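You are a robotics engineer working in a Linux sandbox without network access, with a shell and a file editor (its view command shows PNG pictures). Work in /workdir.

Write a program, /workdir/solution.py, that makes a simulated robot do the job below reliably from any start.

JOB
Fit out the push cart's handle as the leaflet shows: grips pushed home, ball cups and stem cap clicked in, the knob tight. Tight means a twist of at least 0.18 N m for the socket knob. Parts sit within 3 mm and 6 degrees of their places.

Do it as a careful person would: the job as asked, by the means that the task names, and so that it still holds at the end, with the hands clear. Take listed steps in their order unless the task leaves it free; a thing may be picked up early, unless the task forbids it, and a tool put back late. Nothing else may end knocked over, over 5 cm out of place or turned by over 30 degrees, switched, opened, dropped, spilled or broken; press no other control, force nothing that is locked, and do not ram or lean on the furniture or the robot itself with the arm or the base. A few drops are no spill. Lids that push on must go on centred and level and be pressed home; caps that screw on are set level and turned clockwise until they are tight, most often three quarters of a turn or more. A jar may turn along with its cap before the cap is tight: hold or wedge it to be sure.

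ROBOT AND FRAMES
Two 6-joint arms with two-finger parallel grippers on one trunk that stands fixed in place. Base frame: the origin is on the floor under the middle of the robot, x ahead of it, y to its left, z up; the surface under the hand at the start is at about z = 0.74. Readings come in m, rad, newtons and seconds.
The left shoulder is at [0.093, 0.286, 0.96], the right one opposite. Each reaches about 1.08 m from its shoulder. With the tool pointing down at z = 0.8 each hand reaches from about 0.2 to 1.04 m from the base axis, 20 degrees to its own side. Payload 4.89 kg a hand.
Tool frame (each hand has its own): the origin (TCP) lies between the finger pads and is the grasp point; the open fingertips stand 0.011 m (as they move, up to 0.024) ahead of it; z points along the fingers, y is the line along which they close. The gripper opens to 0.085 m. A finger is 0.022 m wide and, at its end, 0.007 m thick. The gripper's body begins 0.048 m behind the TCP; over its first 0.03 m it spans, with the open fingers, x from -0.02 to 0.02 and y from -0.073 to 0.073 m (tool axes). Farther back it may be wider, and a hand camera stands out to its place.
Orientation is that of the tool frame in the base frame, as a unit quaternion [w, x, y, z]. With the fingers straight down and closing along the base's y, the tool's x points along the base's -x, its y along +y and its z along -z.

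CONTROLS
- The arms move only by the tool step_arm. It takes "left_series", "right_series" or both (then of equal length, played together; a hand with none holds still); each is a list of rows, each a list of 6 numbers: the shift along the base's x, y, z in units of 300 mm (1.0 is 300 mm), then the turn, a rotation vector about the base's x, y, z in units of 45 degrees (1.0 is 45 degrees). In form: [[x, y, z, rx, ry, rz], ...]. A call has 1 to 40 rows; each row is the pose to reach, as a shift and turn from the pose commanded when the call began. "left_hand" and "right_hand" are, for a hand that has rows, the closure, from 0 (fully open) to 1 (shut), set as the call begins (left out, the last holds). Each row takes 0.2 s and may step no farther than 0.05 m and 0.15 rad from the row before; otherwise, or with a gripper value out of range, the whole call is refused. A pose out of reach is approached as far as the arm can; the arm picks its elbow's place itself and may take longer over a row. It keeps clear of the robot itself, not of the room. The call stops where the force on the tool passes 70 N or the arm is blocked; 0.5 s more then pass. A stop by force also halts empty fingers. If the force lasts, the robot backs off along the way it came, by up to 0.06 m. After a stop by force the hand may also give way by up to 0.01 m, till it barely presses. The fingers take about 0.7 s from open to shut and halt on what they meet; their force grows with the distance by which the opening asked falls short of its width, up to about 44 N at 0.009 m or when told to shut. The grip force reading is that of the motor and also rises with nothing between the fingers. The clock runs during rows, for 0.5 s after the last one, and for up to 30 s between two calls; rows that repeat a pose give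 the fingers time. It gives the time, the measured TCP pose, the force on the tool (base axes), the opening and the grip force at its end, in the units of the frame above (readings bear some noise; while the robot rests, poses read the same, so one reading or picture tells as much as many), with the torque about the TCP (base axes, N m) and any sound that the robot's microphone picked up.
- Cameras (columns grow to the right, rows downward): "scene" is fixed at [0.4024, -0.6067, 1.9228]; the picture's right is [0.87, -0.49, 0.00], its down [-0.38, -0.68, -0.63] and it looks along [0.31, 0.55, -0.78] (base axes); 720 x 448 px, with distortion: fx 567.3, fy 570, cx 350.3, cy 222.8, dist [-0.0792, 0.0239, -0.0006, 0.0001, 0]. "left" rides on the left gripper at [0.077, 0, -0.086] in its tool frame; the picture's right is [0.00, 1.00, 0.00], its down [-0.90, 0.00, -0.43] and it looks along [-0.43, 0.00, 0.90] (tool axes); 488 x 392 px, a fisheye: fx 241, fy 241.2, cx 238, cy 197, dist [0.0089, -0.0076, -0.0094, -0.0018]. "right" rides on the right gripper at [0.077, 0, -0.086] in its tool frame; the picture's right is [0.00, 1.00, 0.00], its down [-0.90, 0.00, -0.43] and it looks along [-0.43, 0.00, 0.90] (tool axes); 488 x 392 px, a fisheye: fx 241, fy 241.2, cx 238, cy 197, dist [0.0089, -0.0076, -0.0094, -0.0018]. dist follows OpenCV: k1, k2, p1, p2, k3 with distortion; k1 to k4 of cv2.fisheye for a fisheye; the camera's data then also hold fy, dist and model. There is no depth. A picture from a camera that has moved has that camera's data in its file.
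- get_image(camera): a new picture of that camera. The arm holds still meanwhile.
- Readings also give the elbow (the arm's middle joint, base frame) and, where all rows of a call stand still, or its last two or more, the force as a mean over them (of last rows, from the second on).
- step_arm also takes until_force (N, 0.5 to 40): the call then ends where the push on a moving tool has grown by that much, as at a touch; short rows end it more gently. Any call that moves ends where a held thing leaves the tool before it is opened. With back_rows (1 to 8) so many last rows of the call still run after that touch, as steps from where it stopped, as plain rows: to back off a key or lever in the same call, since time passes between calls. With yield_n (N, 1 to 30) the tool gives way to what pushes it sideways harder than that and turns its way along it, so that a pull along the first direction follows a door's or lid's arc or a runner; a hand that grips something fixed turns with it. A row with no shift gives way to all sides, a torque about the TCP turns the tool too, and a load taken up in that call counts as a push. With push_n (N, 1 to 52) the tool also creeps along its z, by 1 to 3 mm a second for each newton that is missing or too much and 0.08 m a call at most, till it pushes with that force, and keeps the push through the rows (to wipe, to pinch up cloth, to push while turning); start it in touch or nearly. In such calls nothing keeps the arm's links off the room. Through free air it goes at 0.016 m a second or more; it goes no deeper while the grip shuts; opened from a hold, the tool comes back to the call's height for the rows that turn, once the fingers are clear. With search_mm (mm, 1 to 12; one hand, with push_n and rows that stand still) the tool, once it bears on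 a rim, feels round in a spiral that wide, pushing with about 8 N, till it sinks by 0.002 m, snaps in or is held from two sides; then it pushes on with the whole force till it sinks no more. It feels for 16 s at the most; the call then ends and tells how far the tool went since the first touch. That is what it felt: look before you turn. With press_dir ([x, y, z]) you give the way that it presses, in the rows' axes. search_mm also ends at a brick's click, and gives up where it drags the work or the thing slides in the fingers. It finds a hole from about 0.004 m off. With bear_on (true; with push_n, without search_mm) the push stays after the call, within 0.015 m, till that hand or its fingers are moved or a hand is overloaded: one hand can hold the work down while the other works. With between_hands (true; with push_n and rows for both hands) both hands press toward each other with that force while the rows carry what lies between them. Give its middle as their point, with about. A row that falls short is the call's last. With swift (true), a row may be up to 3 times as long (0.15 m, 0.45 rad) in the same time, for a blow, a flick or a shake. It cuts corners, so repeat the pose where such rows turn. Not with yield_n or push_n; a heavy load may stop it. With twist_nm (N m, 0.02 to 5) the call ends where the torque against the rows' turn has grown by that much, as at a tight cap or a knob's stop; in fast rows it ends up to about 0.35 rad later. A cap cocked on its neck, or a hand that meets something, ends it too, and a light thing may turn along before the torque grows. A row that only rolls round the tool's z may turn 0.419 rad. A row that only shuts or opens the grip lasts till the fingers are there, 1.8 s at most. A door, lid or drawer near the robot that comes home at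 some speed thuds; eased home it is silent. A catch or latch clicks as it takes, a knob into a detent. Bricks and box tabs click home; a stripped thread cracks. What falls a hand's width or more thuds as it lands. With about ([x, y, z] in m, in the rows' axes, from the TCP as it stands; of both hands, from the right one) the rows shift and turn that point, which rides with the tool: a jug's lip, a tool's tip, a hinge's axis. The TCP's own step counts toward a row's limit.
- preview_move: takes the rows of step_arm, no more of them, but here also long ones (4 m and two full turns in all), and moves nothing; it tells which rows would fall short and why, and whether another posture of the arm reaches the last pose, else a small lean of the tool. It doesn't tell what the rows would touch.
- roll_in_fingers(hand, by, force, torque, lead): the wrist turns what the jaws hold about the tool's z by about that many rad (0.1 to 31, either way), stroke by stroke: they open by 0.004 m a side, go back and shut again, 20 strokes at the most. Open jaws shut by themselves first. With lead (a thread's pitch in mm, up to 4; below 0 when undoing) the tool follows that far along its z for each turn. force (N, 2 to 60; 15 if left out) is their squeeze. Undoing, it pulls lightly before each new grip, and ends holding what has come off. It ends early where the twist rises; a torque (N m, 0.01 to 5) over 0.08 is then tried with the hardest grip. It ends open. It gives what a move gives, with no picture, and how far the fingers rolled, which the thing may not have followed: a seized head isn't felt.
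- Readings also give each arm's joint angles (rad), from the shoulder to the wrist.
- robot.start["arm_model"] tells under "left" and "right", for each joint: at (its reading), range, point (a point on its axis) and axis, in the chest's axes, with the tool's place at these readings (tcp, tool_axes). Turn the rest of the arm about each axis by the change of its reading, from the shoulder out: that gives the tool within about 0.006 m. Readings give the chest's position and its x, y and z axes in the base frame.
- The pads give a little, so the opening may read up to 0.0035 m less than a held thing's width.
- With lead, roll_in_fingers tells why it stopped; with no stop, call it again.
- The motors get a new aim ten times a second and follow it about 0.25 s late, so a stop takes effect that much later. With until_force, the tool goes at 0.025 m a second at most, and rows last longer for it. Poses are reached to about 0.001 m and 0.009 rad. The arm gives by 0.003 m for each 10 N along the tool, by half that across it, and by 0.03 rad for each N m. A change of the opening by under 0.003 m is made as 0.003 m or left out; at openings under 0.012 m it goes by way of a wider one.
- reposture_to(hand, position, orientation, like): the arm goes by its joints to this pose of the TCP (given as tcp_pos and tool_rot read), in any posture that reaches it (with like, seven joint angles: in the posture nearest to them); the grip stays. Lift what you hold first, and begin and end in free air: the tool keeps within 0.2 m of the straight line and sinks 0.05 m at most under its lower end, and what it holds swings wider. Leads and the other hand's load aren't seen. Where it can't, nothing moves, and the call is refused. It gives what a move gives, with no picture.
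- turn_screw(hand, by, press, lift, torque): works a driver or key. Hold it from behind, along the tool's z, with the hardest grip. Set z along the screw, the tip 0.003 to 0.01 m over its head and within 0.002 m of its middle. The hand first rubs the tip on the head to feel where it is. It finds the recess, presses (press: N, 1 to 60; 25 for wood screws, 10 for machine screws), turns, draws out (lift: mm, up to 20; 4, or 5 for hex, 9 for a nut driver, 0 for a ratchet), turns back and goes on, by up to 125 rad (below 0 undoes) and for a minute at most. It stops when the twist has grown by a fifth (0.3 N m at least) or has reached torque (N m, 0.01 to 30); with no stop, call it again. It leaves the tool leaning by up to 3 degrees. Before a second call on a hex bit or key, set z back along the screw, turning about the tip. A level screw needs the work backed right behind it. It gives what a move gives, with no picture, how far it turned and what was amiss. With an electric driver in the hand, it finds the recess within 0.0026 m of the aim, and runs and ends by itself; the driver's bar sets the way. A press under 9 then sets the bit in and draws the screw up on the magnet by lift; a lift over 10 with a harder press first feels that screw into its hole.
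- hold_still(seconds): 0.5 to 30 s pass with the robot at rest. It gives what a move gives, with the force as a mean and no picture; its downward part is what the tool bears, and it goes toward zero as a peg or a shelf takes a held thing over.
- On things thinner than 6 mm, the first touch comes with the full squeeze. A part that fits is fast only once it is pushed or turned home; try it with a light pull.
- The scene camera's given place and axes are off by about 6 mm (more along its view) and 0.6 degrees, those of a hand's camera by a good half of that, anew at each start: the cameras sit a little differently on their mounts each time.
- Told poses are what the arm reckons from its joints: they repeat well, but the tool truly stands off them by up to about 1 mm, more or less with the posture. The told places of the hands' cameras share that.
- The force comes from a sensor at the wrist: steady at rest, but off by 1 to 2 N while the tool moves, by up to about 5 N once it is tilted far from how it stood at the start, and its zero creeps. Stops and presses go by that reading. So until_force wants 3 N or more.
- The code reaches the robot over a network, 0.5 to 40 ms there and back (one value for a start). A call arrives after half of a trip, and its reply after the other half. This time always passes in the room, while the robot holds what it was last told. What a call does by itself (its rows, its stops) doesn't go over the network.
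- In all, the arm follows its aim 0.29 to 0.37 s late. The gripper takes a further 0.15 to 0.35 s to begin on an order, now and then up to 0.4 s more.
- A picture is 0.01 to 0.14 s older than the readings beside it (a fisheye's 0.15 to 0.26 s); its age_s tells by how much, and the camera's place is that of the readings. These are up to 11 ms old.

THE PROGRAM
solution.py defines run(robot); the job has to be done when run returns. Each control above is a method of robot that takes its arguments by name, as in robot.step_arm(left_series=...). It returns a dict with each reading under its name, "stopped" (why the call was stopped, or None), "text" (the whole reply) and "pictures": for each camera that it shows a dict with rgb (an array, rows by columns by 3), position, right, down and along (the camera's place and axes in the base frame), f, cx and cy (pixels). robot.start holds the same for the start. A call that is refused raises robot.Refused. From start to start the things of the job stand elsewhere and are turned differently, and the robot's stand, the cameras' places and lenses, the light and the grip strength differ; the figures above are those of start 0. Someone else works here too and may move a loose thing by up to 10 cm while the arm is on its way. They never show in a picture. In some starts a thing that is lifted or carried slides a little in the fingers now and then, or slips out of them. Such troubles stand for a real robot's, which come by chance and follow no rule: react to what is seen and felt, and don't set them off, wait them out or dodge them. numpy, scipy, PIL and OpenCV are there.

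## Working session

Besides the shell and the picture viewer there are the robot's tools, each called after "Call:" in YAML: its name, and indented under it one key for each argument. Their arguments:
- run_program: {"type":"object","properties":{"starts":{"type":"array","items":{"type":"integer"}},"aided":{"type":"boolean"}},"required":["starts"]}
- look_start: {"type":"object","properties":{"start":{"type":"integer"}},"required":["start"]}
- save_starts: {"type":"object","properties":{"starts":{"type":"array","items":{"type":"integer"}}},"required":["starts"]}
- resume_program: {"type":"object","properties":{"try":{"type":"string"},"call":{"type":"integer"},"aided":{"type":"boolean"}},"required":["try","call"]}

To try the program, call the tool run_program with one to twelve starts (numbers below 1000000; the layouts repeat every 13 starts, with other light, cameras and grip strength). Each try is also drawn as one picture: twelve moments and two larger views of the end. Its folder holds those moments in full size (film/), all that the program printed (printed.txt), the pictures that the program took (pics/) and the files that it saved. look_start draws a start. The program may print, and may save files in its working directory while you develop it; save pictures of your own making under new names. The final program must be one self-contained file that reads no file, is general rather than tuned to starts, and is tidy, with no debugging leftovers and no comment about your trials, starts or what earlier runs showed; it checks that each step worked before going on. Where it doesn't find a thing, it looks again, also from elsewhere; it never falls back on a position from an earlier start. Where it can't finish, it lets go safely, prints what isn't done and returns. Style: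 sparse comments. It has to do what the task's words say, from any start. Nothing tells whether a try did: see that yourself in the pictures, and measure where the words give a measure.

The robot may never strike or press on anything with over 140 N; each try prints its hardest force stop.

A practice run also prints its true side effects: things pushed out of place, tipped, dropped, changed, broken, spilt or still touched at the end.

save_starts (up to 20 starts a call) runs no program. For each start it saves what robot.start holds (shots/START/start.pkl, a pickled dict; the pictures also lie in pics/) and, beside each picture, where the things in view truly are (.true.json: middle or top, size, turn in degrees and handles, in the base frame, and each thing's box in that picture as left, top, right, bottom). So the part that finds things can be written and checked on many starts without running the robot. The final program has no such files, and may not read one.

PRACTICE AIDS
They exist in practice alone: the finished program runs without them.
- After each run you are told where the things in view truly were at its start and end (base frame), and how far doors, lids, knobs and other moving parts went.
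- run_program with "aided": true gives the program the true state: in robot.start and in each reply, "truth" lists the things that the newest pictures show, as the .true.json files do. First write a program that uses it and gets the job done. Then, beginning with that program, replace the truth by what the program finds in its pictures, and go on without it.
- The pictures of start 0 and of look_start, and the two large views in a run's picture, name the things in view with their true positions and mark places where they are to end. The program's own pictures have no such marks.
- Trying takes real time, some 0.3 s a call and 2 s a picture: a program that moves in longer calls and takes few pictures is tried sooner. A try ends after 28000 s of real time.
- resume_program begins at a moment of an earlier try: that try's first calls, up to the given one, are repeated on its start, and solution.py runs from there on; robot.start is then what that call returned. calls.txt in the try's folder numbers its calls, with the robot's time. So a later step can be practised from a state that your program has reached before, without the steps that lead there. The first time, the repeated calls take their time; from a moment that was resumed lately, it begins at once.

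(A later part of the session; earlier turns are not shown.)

View /workdir/v/m0.png

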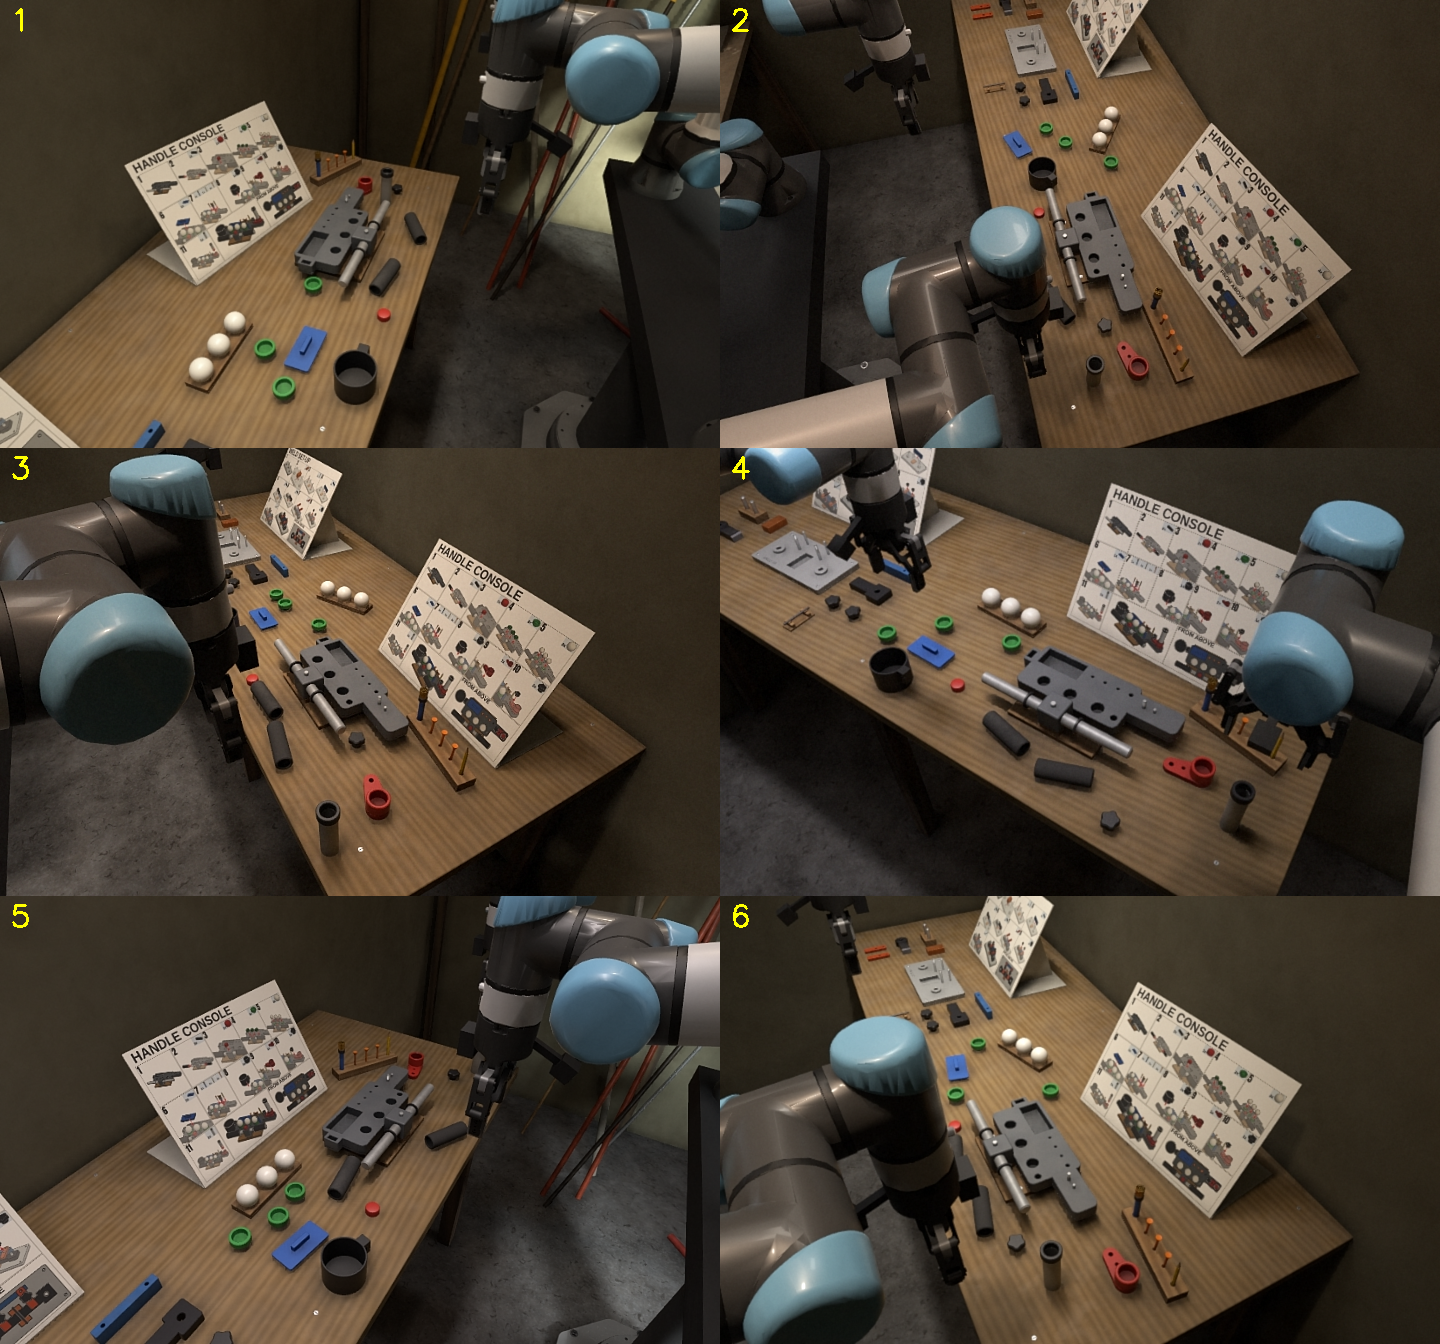

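View /workdir/v/m1.png

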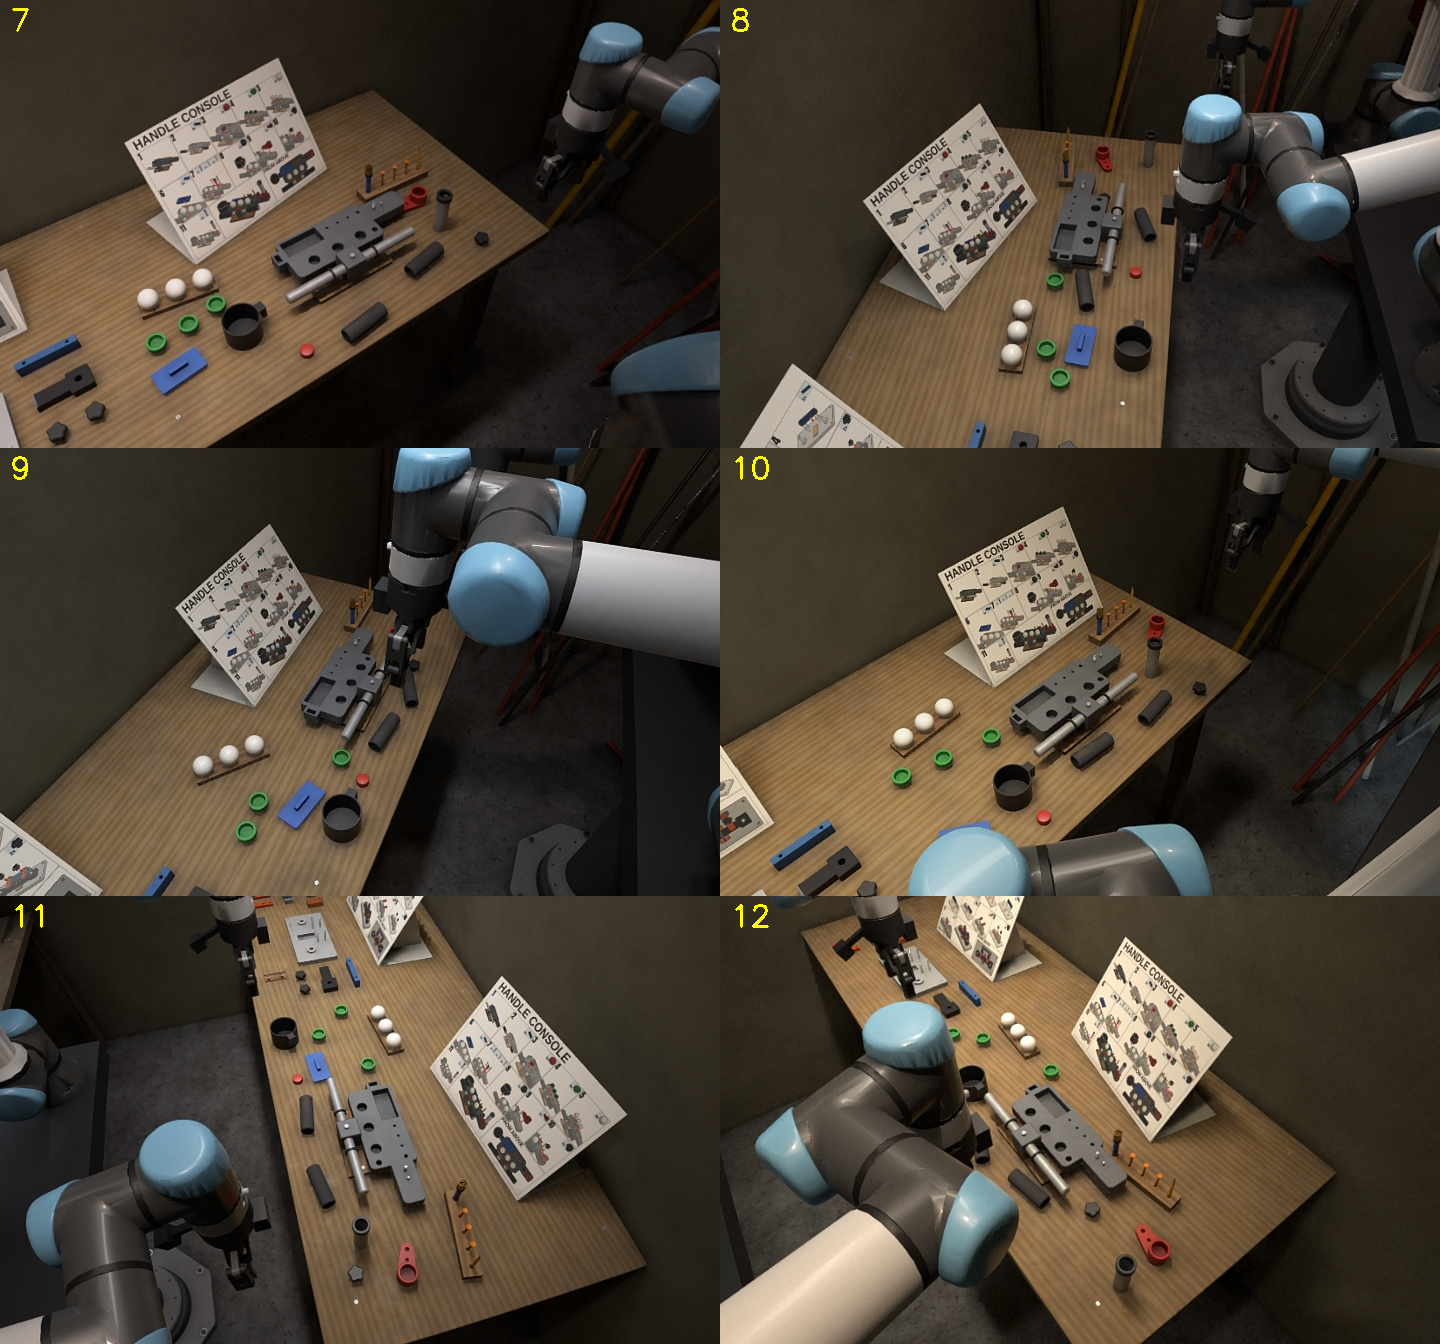

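```bash
cd /workdir; cat > geo.py <<'E'
import numpy as np, cv2, pickle, json
def ray(p,uv):
    uv=np.asarray(uv,float).reshape(-1,1,2)
    K=np.array([[p['f'],0,p['cx']],[0,p.get('fy',p['f']),p['cy']],[0,0,1.]])
    d=np.array(p['dist'],float)
    if p['model']=='fisheye':
        n=cv2.fisheye.undistortPoints(uv,K,d.reshape(4,1)).reshape(-1,2)
    else:
        n=cv2.undistortPoints(uv,K,d).reshape(-1,2)
    R=np.array([p['right'],p['down'],p['along']],float)
    r=np.c_[n,np.ones(len(n))]@R
    return r/np.linalg.norm(r,axis=1,keepdims=True)
def on_z(p,uv,z):
    r=ray(p,uv); o=np.array(p['position'])
    return o+r*((z-o[2])/r[:,2:3])
def proj(p,X):
    X=np.asarray(X,float); sh=X.shape[:-1]
    R=np.array([p['right'],p['down'],p['along']],float)
    c=(X.reshape(-1,3)-np.array(p['position']))@R.T
    d=p['dist']
    if p['model']=='fisheye':
        r=np.hypot(c[:,0],c[:,1])+1e-12; t=np.arctan2(r,c[:,2]); t2=t*t
        s=t*(1+t2*(d[0]+t2*(d[1]+t2*(d[2]+t2*d[3]))))/r
        x,y=c[:,0]*s,c[:,1]*s
    else:
        a,b=c[:,0]/c[:,2],c[:,1]/c[:,2]; r2=a*a+b*b
        k=1+r2*(d[0]+r2*(d[1]+r2*d[4]))
        x=a*k+2*d[2]*a*b+d[3]*(r2+2*a*a); y=b*k+d[2]*(r2+2*b*b)+2*d[3]*a*b
    return np.stack([p['f']*x+p['cx'],p.get('fy',p['f'])*y+p['cy']],-1).reshape(*sh,2)
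def tri(obs):
    A=np.zeros((3,3)); b=np.zeros(3)
    for p,uv in obs:
        r=ray(p,uv)[0]; M=np.eye(3)-np.outer(r,r); A+=M; b+=M@np.array(p['position'])
    return np.linalg.solve(A,b)
def start(i): return pickle.load(open(f'/workdir/shots/{i}/start.pkl','rb'))
E
python3 -c "
from geo import *
s=start(0); p=s['pictures']['scene']
print(on_z(p,[[386,164],[464,272.5]],0.74))
print(on_z(p,[[442,77],[539,183]],0.96))
print(on_z(p,[[442,77],[539,183]],1.0))
for i in range(13):
    t=json.load(open(f'shots/{i}/pics/000_scene.true.json'))
    print(i,[(x['name'],x['centre'][:2],x['yaw']) for x in t['things'] if x['name'] not in ('golf ball','golf tee')])
"
```

```text
[[ 1.07104421  0.36271947  0.74      ]
 [ 1.04182547 -0.05659874  0.74      ]]
[[ 1.25979664  0.39257822  0.96      ]
 [ 1.22585358 -0.04499204  0.96      ]]
[[ 1.22417567  0.35106271  1.        ]
 [ 1.1916428  -0.06832847  1.        ]]
0 [('foam grip', [0.72, 0.267], -89.0), ('foam grip', [0.665, 0.103], -57.0), ('score pencil', [0.982, -0.237], -65.0), ('club brush', [0.919, -0.102], -65.0), ('console lid', [0.772, 0.462], -93.0), ('drink holder', [0.67, 0.393], -78.0), ('umbrella socket', [0.838, -0.156], -116.0), ('umbrella tube', [0.746, -0.277], -98.0), ('stem cap', [0.658, 0.238], -56.0), ('ball cup', [0.908, 0.513], -106.0)]
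1 [('foam grip', [0.685, 0.16], -99.0), ('foam grip', [0.664, -0.038], -60.0), ('score pencil', [0.939, -0.321], -114.0), ('club brush', [1.0, -0.184], -114.0), ('console lid', [0.772, 0.395], -89.0), ('drink holder', [0.657, 0.427], -89.0), ('umbrella socket', [0.86, -0.166], -111.0), ('umbrella tube', [0.774, -0.138], -87.0), ('stem cap', [0.657, 0.261], -83.0), ('ball cup', [0.77, 0.492], -54.0)]
2 [('foam grip', [0.659, 0.149], -90.0), ('foam grip', [0.701, -0.045], -68.0), ('score pencil', [0.917, -0.261], -87.0), ('club brush', [0.909, -0.111], -87.0), ('console lid', [0.709, 0.476], -74.0), ('drink holder', [0.756, 0.323], -65.0), ('umbrella socket', [0.824, -0.211], -75.0), ('umbrella tube', [0.734, -0.228], -70.0), ('stem cap', [0.718, 0.22], -65.0), ('ball cup', [0.803, 0.51], -120.0)]
3 [('foam grip', [0.669, 0.115], -87.0), ('foam grip', [0.646, -0.015], -102.0), ('score pencil', [0.907, -0.241], -96.0), ('club brush', [0.922, -0.092], -96.0), ('console lid', [0.778, 0.43], -89.0), ('drink holder', [0.671, 0.421], -105.0), ('umbrella socket', [0.75, -0.198], -109.0), ('umbrella tube', [0.637, -0.245], -93.0), ('stem cap', [0.667, 0.202], -99.0), ('ball cup', [0.854, 0.522], -105.0)]
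4 [('foam grip', [0.69, 0.152], -102.0), ('foam grip', [0.678, 0.016], -70.0), ('score pencil', [0.903, -0.276], -104.0), ('club brush', [0.938, -0.13], -104.0), ('console lid', [0.775, 0.419], -92.0), ('drink holder', [0.68, 0.426], -92.0), ('umbrella socket', [0.805, -0.16], -80.0), ('umbrella tube', [0.75, -0.261], -61.0), ('stem cap', [0.735, 0.309], -73.0), ('ball cup', [0.759, 0.532], -92.0)]
5 [('foam grip', [0.79, 0.268], -81.0), ('foam grip', [0.663, 0.036], -119.0), ('score pencil', [0.936, -0.198], -118.0), ('club brush', [1.007, -0.066], -118.0), ('console lid', [0.773, 0.442], -99.0), ('drink holder', [0.677, 0.441], -104.0), ('umbrella socket', [0.848, -0.191], -73.0), ('umbrella tube', [0.7, -0.279], -84.0), ('stem cap', [0.705, 0.303], -123.0), ('ball cup', [0.87, 0.492], -61.0)]
6 [('foam grip', [0.68, 0.146], -105.0), ('foam grip', [0.686, -0.011], -103.0), ('score pencil', [0.924, -0.299], -97.0), ('club brush', [0.942, -0.15], -97.0), ('console lid', [0.774, 0.444], -101.0), ('drink holder', [0.671, 0.444], -89.0), ('umbrella socket', [0.861, -0.228], -90.0), ('umbrella tube', [0.746, -0.197], -127.0), ('stem cap', [0.707, 0.24], -91.0), ('ball cup', [0.854, 0.509], -106.0)]
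7 [('foam grip', [0.64, 0.141], -83.0), ('foam grip', [0.695, -0.06], -81.0), ('score pencil', [0.927, -0.233], -92.0), ('club brush', [0.932, -0.084], -92.0), ('console lid', [0.76, 0.489], -84.0), ('drink holder', [0.765, 0.34], -84.0), ('umbrella socket', [0.852, -0.15], -93.0), ('umbrella tube', [0.756, -0.159], -87.0), ('stem cap', [0.657, 0.267], -75.0), ('ball cup', [0.835, 0.502], -98.0)]
8 [('foam grip', [0.797, 0.275], -74.0), ('foam grip', [0.681, 0.034], -69.0), ('score pencil', [0.937, -0.269], -82.0), ('club brush', [0.915, -0.121], -82.0), ('console lid', [0.781, 0.416], -92.0), ('drink holder', [0.673, 0.413], -97.0), ('umbrella socket', [0.821, -0.229], -66.0), ('umbrella tube', [0.694, -0.245], -75.0), ('stem cap', [0.689, 0.193], -64.0), ('ball cup', [0.807, 0.507], -98.0)]
9 [('foam grip', [0.688, 0.171], -97.0), ('foam grip', [0.68, 0.021], -64.0), ('score pencil', [0.925, -0.309], -87.0), ('club brush', [0.917, -0.159], -87.0), ('console lid', [0.777, 0.407], -100.0), ('drink holder', [0.685, 0.402], -90.0), ('umbrella socket', [0.772, -0.133], -73.0), ('umbrella tube', [0.758, -0.295], -112.0), ('stem cap', [0.686, 0.304], -60.0), ('ball cup', [0.844, 0.507], -83.0)]
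10 [('foam grip', [0.694, 0.141], -95.0), ('foam grip', [0.674, -0.051], -84.0), ('score pencil', [0.954, -0.301], -84.0), ('club brush', [0.94, -0.152], -84.0), ('console lid', [0.729, 0.459], -121.0), ('drink holder', [0.738, 0.32], -88.0), ('umbrella socket', [0.846, -0.273], -63.0), ('umbrella tube', [0.758, -0.144], -57.0), ('stem cap', [0.655, 0.323], -86.0), ('ball cup', [0.928, 0.469], -129.0)]
11 [('foam grip', [0.676, 0.186], -99.0), ('foam grip', [0.667, -0.012], -81.0), ('score pencil', [0.924, -0.27], -100.0), ('club brush', [0.949, -0.122], -100.0), ('console lid', [0.737, 0.337], -87.0), ('drink holder', [0.673, 0.458], -71.0), ('umbrella socket', [0.8, -0.227], -109.0), ('umbrella tube', [0.721, -0.156], -91.0), ('stem cap', [0.676, 0.311], -91.0), ('ball cup', [0.85, 0.524], -110.0)]
12 [('foam grip', [0.679, 0.166], -111.0), ('foam grip', [0.705, 0.0], -80.0), ('score pencil', [0.93, -0.19], -81.0), ('club brush', [0.907, -0.042], -81.0), ('console lid', [0.717, 0.46], -90.0), ('drink holder', [0.749, 0.322], -86.0), ('umbrella socket', [0.834, -0.244], -99.0), ('umbrella tube', [0.734, -0.269], -121.0), ('stem cap', [0.673, 0.325], -77.0), ('ball cup', [0.8, 0.543], -57.0)]
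```

```bash
cd /workdir; cat > base.py <<'E'
import numpy as np, cv2, pickle
from scipy.spatial.transform import Rotation as Rot
DOWN=np.array([[-1.,0,0],[0,1,0],[0,0,-1]])
def rz(a): return Rot.from_rotvec([0,0,a]).as_matrix()
def ry(a): return Rot.from_rotvec([0,a,0]).as_matrix()
def rx(a): return Rot.from_rotvec([a,0,0]).as_matrix()
class Bot:
    def __init__(s,robot):
        s.r=robot; s.last=robot.start; s.pics=[]
    def pos(s,h): return np.array(s.last[h+'_tcp_pos'],float)
    def rot(s,h):
        w,x,y,z=s.last[h+'_tool_rot']; return Rot.from_quat([x,y,z,w]).as_matrix()
    def force(s,h): return np.array(s.last[h+'_ft_force'],float)
    def call(s,name,**k):
        r=getattr(s.r,name)(**k)
        if 'left_tcp_pos' in r: s.last=r
        return r
    def go(s,h,p=None,R=None,grip=None,step=0.04,hold=0,**k):
        p0,R0=s.pos(h),s.rot(h)
        d=np.zeros(3) if p is None else np.asarray(p,float)-p0
        w=np.zeros(3) if R is None else Rot.from_matrix(R@R0.T).as_rotvec()
        n=int(max(1,np.ceil(np.linalg.norm(d)/step),np.ceil(np.linalg.norm(w)/0.14)))
        n=min(n,40-hold)
        rows=[list(np.r_[d/0.3,w/(np.pi/4)]*(i+1)/n) for i in range(n)]
        rows+=[rows[-1]]*hold
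        a={h+'_series':[[float(v) for v in r] for r in rows]}
        if grip is not None: a[h+'_hand']=float(grip)
        r=s.call('step_arm',**a,**k)
        if r['stopped']: print('stopped',h,r['stopped'])
        return r
    def look(s,cam,tag=''):
        r=s.call('get_image',camera=cam)
        p=r['pictures'][cam]; p=dict(p); p['tag']=tag; p['cam']=cam
        if cam!='scene': p['tcp']=s.pos(cam); p['R']=s.rot(cam)
        p['truth']=r.get('truth')
        s.pics.append(p); return p
    def save(s): pickle.dump(s.pics,open('views.pkl','wb'))
E
cat base.py > solution.py; cat >> solution.py <<'E'
def run(robot):
    b=Bot(robot)
    r=b.go('right',[0.6,-0.3,1.05])
    print(r['text']); print(r.keys(), r['pictures'].keys())
    R=ry(-np.radians(34.5))@DOWN
    n=np.array([-0.866,0,0.5]); up=np.array([0.5,0,0.866])
    b.go('left',[0.75,0.3,1.1],R)
    for u,ys in ((0.25,(0.30,0.2,0.1,0.0)),(0.17,(0.0,0.1,0.2,0.30)),(0.10,(0.30,0.2,0.1,0.0))):
        for y in ys:
            c=np.array([1.055+0.07*(y-0.15),y,0.74])+up*u+n*0.165
            p=c-R@np.array([0.077,0,-0.086])
            b.go('left',p,R,grip=0,hold=2)
            b.look('left',f'leaf{u}_{y}')
    r=b.go('left',[0.75,0.3,1.1],DOWN)
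    b.look('scene')
    for p in ([0.85,0.25,0.95],[0.85,0.12,0.95],[0.85,0.0,0.95],[0.85,-0.1,0.95]):
        b.go('left',p,DOWN,hold=2); b.look('left','top')
    b.save()
E
```

```text
(no output)
```

Call:
run_program:
  starts: [0]
  aided: true

```text
start 0: the program ran to its end; ended at 27 s after 36 calls; force stops 0; side effects: none; picture: runs/002_start0/film.png
truly, at the start (base frame, m): foam grip middle [0.72, 0.267, 0.756], turned -89.0 degrees; foam grip middle [0.665, 0.103, 0.756], turned -57.0 degrees; golf ball middle [0.942, 0.435, 0.77], turned -86.0 degrees; golf ball middle [0.946, 0.377, 0.77], turned -86.0 degrees; golf ball middle [0.95, 0.319, 0.77], turned -86.0 degrees; golf tee middle [0.938, -0.14, 0.772], turned -65.0 degrees; golf tee middle [0.954, -0.172, 0.772], turned -65.0 degrees; golf tee middle [0.969, -0.205, 0.772], turned -65.0 degrees; score pencil middle [0.982, -0.237, 0.789], turned -65.0 degrees; club brush middle [0.919, -0.102, 0.793], turned -65.0 degrees; console lid middle [0.772, 0.462, 0.752], turned -93.0 degrees; drink holder middle [0.67, 0.393, 0.768], turned -78.0 degrees; umbrella socket middle [0.838, -0.156, 0.758], turned -116.0 degrees; umbrella tube middle [0.746, -0.277, 0.795], turned -98.0 degrees; stem cap middle [0.658, 0.238, 0.747], turned -56.0 degrees; ball cup middle [0.908, 0.513, 0.751], turned -106.0 degrees
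truly, at the end (base frame, m): foam grip middle [0.72, 0.267, 0.756], turned -89.0 degrees; foam grip middle [0.665, 0.103, 0.756], turned -57.0 degrees; golf ball middle [0.942, 0.435, 0.77], turned -86.0 degrees; golf ball middle [0.946, 0.377, 0.77], turned -86.0 degrees; golf ball middle [0.95, 0.319, 0.77], turned -86.0 degrees; golf tee middle [0.938, -0.14, 0.772], turned -65.0 degrees; golf tee middle [0.954, -0.172, 0.772], turned -65.0 degrees; golf tee middle [0.969, -0.205, 0.772], turned -65.0 degrees; score pencil middle [0.982, -0.237, 0.789], turned -65.0 degrees; club brush middle [0.919, -0.102, 0.793], turned -65.0 degrees; console lid middle [0.772, 0.462, 0.752], turned -93.0 degrees; drink holder middle [0.67, 0.393, 0.768], turned -78.0 degrees; umbrella socket middle [0.838, -0.156, 0.758], turned -116.0 degrees; umbrella tube middle [0.746, -0.277, 0.795], turned -98.0 degrees; stem cap middle [0.658, 0.238, 0.747], turned -56.0 degrees; ball cup middle [0.908, 0.513, 0.751], turned -106.0 degrees
time_s: 1.2
left_tcp_pos: [0.6717, 0.4308, 1.039]
left_tool_rot: [0.0, 0.0, 1.0, 0.0]
left_ft_force: [0.2, 0.2, 0.2]
left_wrist_torque: [-0.04, 0.03, 0.0]
left_gripper_width: 0.0852
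left_finger_force: 0.1
left_joint angles: [-0.239, 0.274, 0.0, 1.524, 1.798, 1.571, -0.239]
left_elbow: [0.1731, 0.44, 1.3688]
right_tcp_pos: [0.5998, -0.2994, 1.0499]
right_tool_rot: [0.002, 0.001, 1.0, 0.001]
right_ft_force: [1.3, 0.3, 0.3]
right_wrist_torque: [-0.06, 0.22, 0.01]
right_gripper_width: 0.0852
right_finger_force: 0.1
right_joint angles: [-0.026, 0.127, 0.0, 1.674, 1.805, 1.569, -0.024]
right_elbow: [0.1138, -0.4141, 1.382]
right joints allow a turn about the tool's z of: [2.967, -2.967]
chest position: [0.0002, -0.0, 0.9602]
chest axes: [[1.0, -0.0001, -0.0001], [0.0001, 1.0, 0.0], [0.0001, 0.0, 1.0]]
dict_keys(['stopped', 'text', 'time_s', 'left_tcp_pos', 'left_tool_rot', 'left_ft_force', 'left_wrist_torque', 'left_gripper_width', 'left_finger_force', 'left_joint angles', 'left_elbow', 'right_tcp_pos', 'right_tool_rot', 'right_ft_force', 'right_wrist_torque', 'right_gripper_width', 'right_finger_force', 'right_joint angles', 'right_elbow', "right joints allow a turn about the tool's z of", 'chest position', 'chest axes', 'truth', 'pictures']) dict_keys([])
```

```bash
cd /workdir; ls -R runs/002_start0 | head -80; cat runs/002_start0/calls.txt | head
```

```text
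runs/002_start0:
calls.txt
film
film.png
pics
printed.txt
solution.py
views.pkl

runs/002_start0/film:
00_0s.png
01_5s.png
02_5s.png
03_11s.png
04_11s.png
05_16s.png
06_16s.png
07_20s.png
08_20s.png
09_26s.png
10_26s.png
11_27s.png

runs/002_start0/pics:
000_left.json
000_left.png
000_right.json
000_right.png
000_scene.json
000_scene.png
005_left.json
005_left.png
007_left.json
007_left.png
009_left.json
009_left.png
011_left.json
011_left.png
013_left.json
013_left.png
015_left.json
015_left.png
018_left.json
018_left.png
020_left.json
020_left.png
022_left.json
022_left.png
024_left.json
024_left.png
027_left.json
027_left.png
029_left.json
029_left.png
031_scene.json
031_scene.png
033_left.json
033_left.png
035_left.json
035_left.png
038_left.json
038_left.png
040_left.json
040_left.png
1 1.2 s step_arm
2 2.9 s step_arm
3 5.4 s step_arm
4 5.4 s get_image
5 6.3 s step_arm
6 6.3 s get_image
7 7.2 s step_arm
8 7.2 s get_image
9 8.2 s step_arm
10 8.2 s get_image
```

View /workdir/runs/002_start0/film.png

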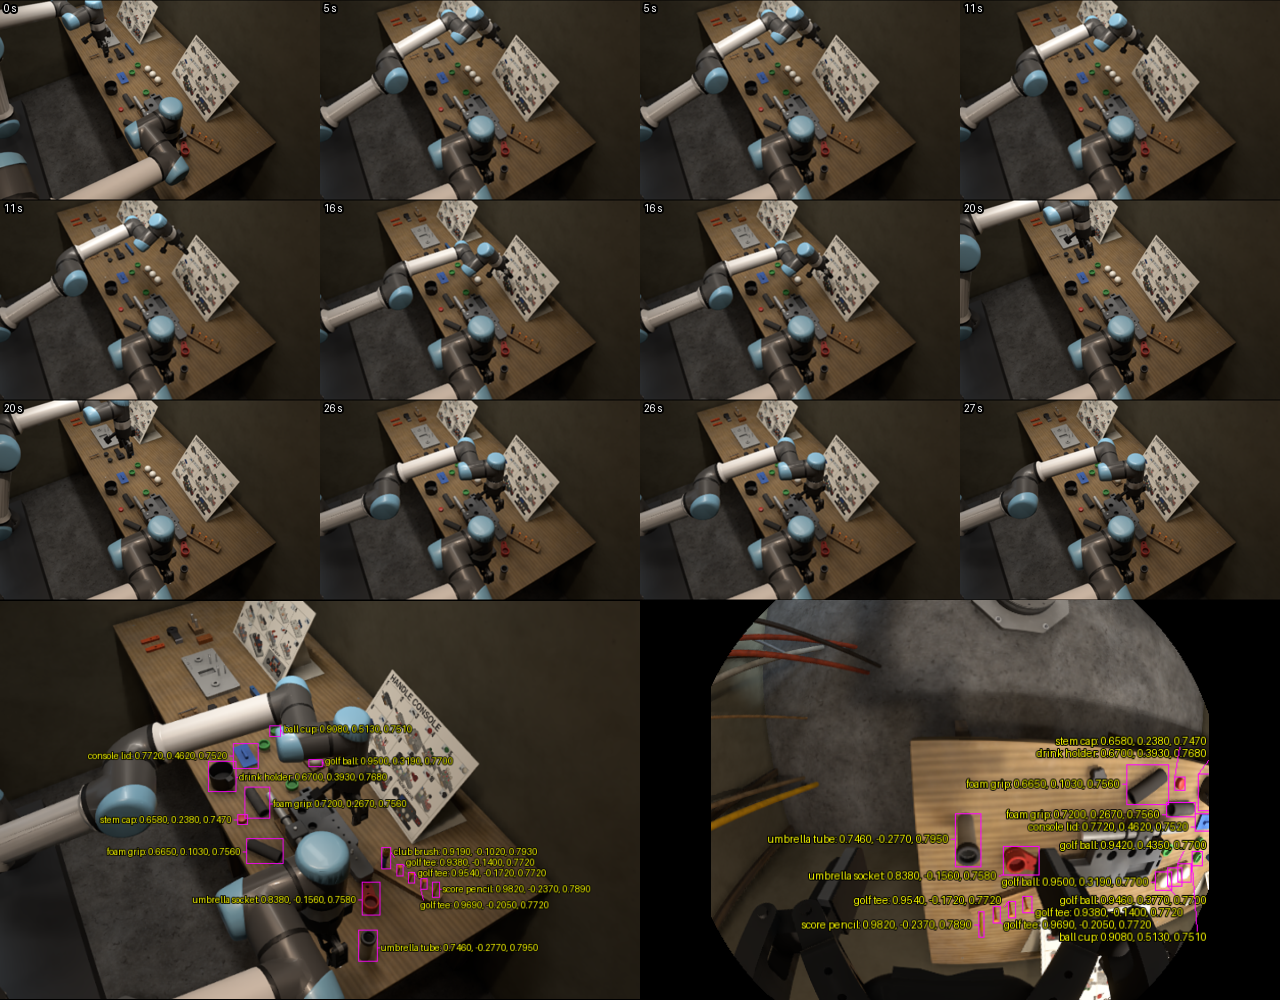

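```bash
cd /workdir; python3 -c "
import pickle,cv2,numpy as np
V=pickle.load(open('runs/002_start0/views.pkl','rb'))
ims=[v['rgb'][::-1,::-1,::-1] for v in V[:12]]
cv2.imwrite('v/a.png',np.vstack([np.hstack(ims[j*4:j*4+4]) for j in range(3)]))
"
```

```text
(no output)
```

View /workdir/v/a.png

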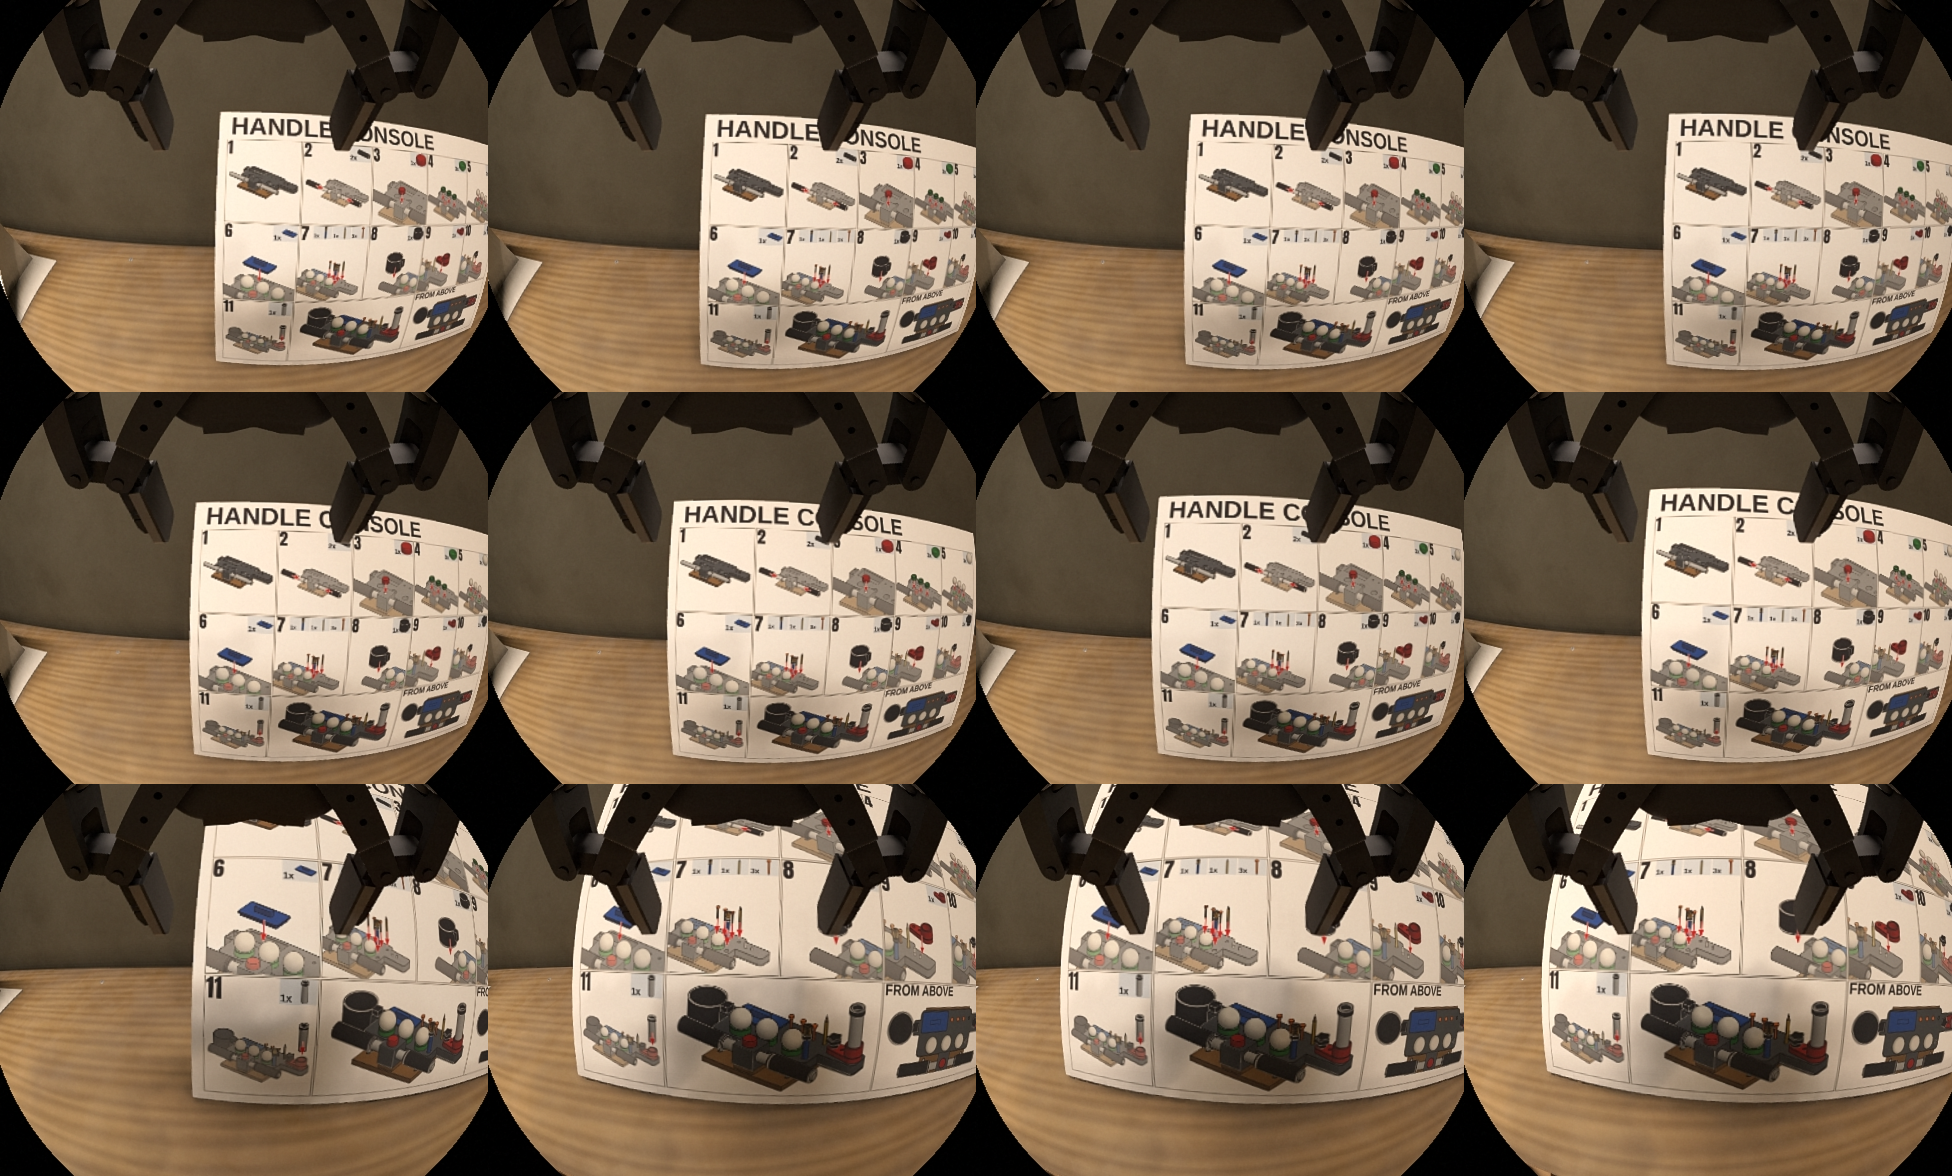

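```bash
cd /workdir; python3 -c "
import pickle,cv2,numpy as np
from geo import *
V=pickle.load(open('runs/002_start0/views.pkl','rb'))
for v in V: print(v['tag'],v.get('tcp'),v['position'],v['along'])
def rect(v,res=0.0003):
    o=np.array([1.0725,0.385,0.74]); ey=np.array([-0.07,-1,0]); ey/=np.linalg.norm(ey)
    up=np.array([0.5,-0.035,0.866])
    a,b=np.meshgrid(np.arange(0,0.47,res),np.arange(0.32,-0.02,-res))
    uv=proj(v,o+a[...,None]*ey+b[...,None]*up).astype(np.float32)
    return cv2.remap(v['rgb'][:,:,::-1],uv[...,0],uv[...,1],cv2.INTER_CUBIC)
cv2.imwrite('v/a.png',rect(V[11])); cv2.imwrite('v/b.png',rect(V[7]))
"
```

```text
leaf0.25_0.3 [1.0708 0.3001 1.0294] [0.9581 0.3005 1.0566] [ 0.8665 -0.     -0.4993]
leaf0.25_0.2 [1.072  0.2985 1.029 ] [0.9592 0.2991 1.0557] [ 0.8705 -0.0013 -0.4922]
leaf0.25_0.1 [1.0723 0.295  1.0287] [0.9593 0.2953 1.055 ] [ 0.8714 -0.0017 -0.4905]
leaf0.25_0.0 [1.0722 0.2857 1.0274] [0.959  0.2859 1.0532] [ 8.745e-01  4.000e-04 -4.850e-01]
leaf0.17_0.0 [1.0715 0.2739 1.0232] [0.9583 0.2743 1.0487] [ 8.746e-01  6.000e-04 -4.849e-01]
leaf0.17_0.1 [1.072  0.2654 1.0192] [0.9589 0.2671 1.0443] [ 0.8785 -0.0092 -0.4777]
leaf0.17_0.2 [1.0723 0.262  1.0147] [0.959  0.2635 1.0398] [ 0.8781 -0.0093 -0.4784]
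leaf0.17_0.3 [1.076  0.2667 1.0056] [0.9631 0.2684 1.0303] [ 0.8778 -0.0095 -0.4788]
leaf0.1_0.3 [1.0844 0.3005 0.8821] [0.9717 0.3005 0.9098] [ 8.674e-01  5.000e-04 -4.976e-01]
leaf0.1_0.2 [1.0765 0.1997 0.8817] [0.9641 0.1998 0.9091] [ 8.675e-01  8.000e-04 -4.974e-01]
leaf0.1_0.1 [1.0765 0.1997 0.8818] [0.964  0.1999 0.9093] [ 8.675e-01  7.000e-04 -4.974e-01]
leaf0.1_0.0 [1.0744 0.1894 0.8815] [0.9616 0.1895 0.9088] [ 0.8673  0.0009 -0.4977]
 None [ 0.4024 -0.6067  1.9228] [ 0.3091  0.5461 -0.7786]
top [0.8507 0.2497 0.9493] [0.7736 0.2508 1.0359] [ 0.4269 -0.0033 -0.9043]
top [0.85   0.1198 0.9504] [0.773  0.1202 1.0371] [ 0.4275 -0.0012 -0.904 ]
top [8.495e-01 4.000e-04 9.501e-01] [7.7170e-01 7.0000e-04 1.0362e+00] [ 0.4343  0.0021 -0.9007]
top [ 0.8486 -0.0041  0.9498] [ 0.7703 -0.0033  1.0351] [ 0.4403 -0.0014 -0.8978]
```

View /workdir/v/a.png

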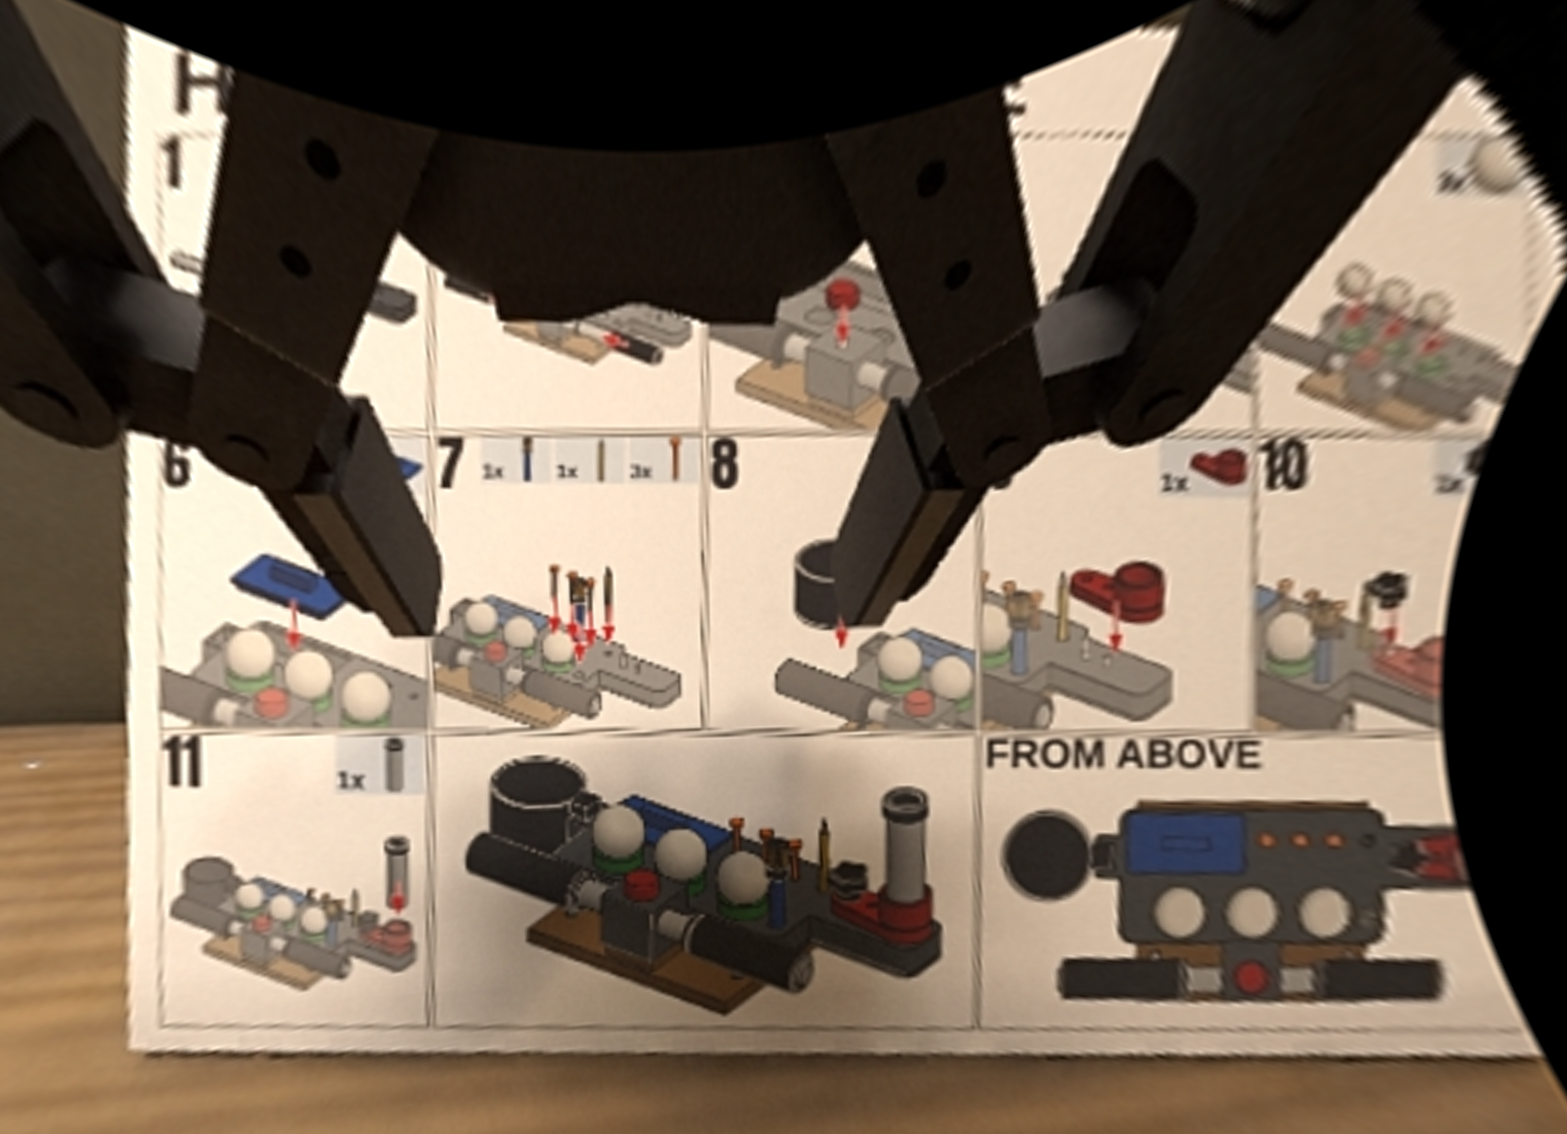

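```bash
cd /workdir; cat base.py > solution.py; cat >> solution.py <<'E'
def T(yaw,pitch): return rz(np.radians(yaw))@ry(-np.radians(pitch))@DOWN
def run(robot):
    b=Bot(robot)
    def v(h,p,yaw,pitch,tag):
        b.go(h,p,T(yaw,pitch),hold=3); print(tag,p,b.pos(h)); b.look(h,tag)
    b.go('right',[0.5,-0.45,1.05])
    b.go('left',[0.85,0.25,1.05],T(-10,55))
    for p,yaw,pit in (([1.10,0.28,0.95],-10,55),([1.085,0.18,0.95],-20,55),([1.06,0.08,0.94],-30,58),([1.045,0.06,0.86],-30,55),([1.03,0.02,0.86],-35,60)):
        v('left',p,yaw,pit,'leaf')
    b.go('left',[0.85,0.2,0.95],T(-10,20))
    for p,yaw,pit in (([0.86,0.22,0.85],0,0),([0.86,0.14,0.85],0,0),([0.86,0.06,0.85],-20,0),([0.94,0.2,0.85],0,10),([0.94,0.1,0.85],-20,15),([0.94,0.02,0.85],-20,25),([0.92,-0.04,0.85],-30,30),
                      ([0.88,0.15,0.86],-90,0),([0.88,0.2,0.86],90,0),([0.84,0.12,0.86],160,0),([0.86,0.15,0.88],0,0),
                      ([0.80,0.12,0.86],0,30),([0.76,0.10,0.84],0,50),([0.78,0.24,0.84],-30,45),([0.88,0.28,0.83],-80,45)):
        v('left',p,yaw,pit,'con')
    b.go('left',[0.8,0.35,0.95],T(0,0))
    b.go('left',[0.55,0.5,1.05],T(0,0))
    b.go('right',[0.8,-0.1,0.95],T(20,10))
    for p,yaw,pit in (([0.86,-0.06,0.86],20,5),([0.92,-0.03,0.86],20,20),([0.8,0.0,0.85],0,10),([0.78,-0.03,0.84],20,50),([0.86,-0.10,0.87],70,30)):
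        v('right',p,yaw,pit,'conR')
    b.go('right',[0.8,-0.1,0.95],T(20,10))
    b.save()
E
```

```text
(no output)
```

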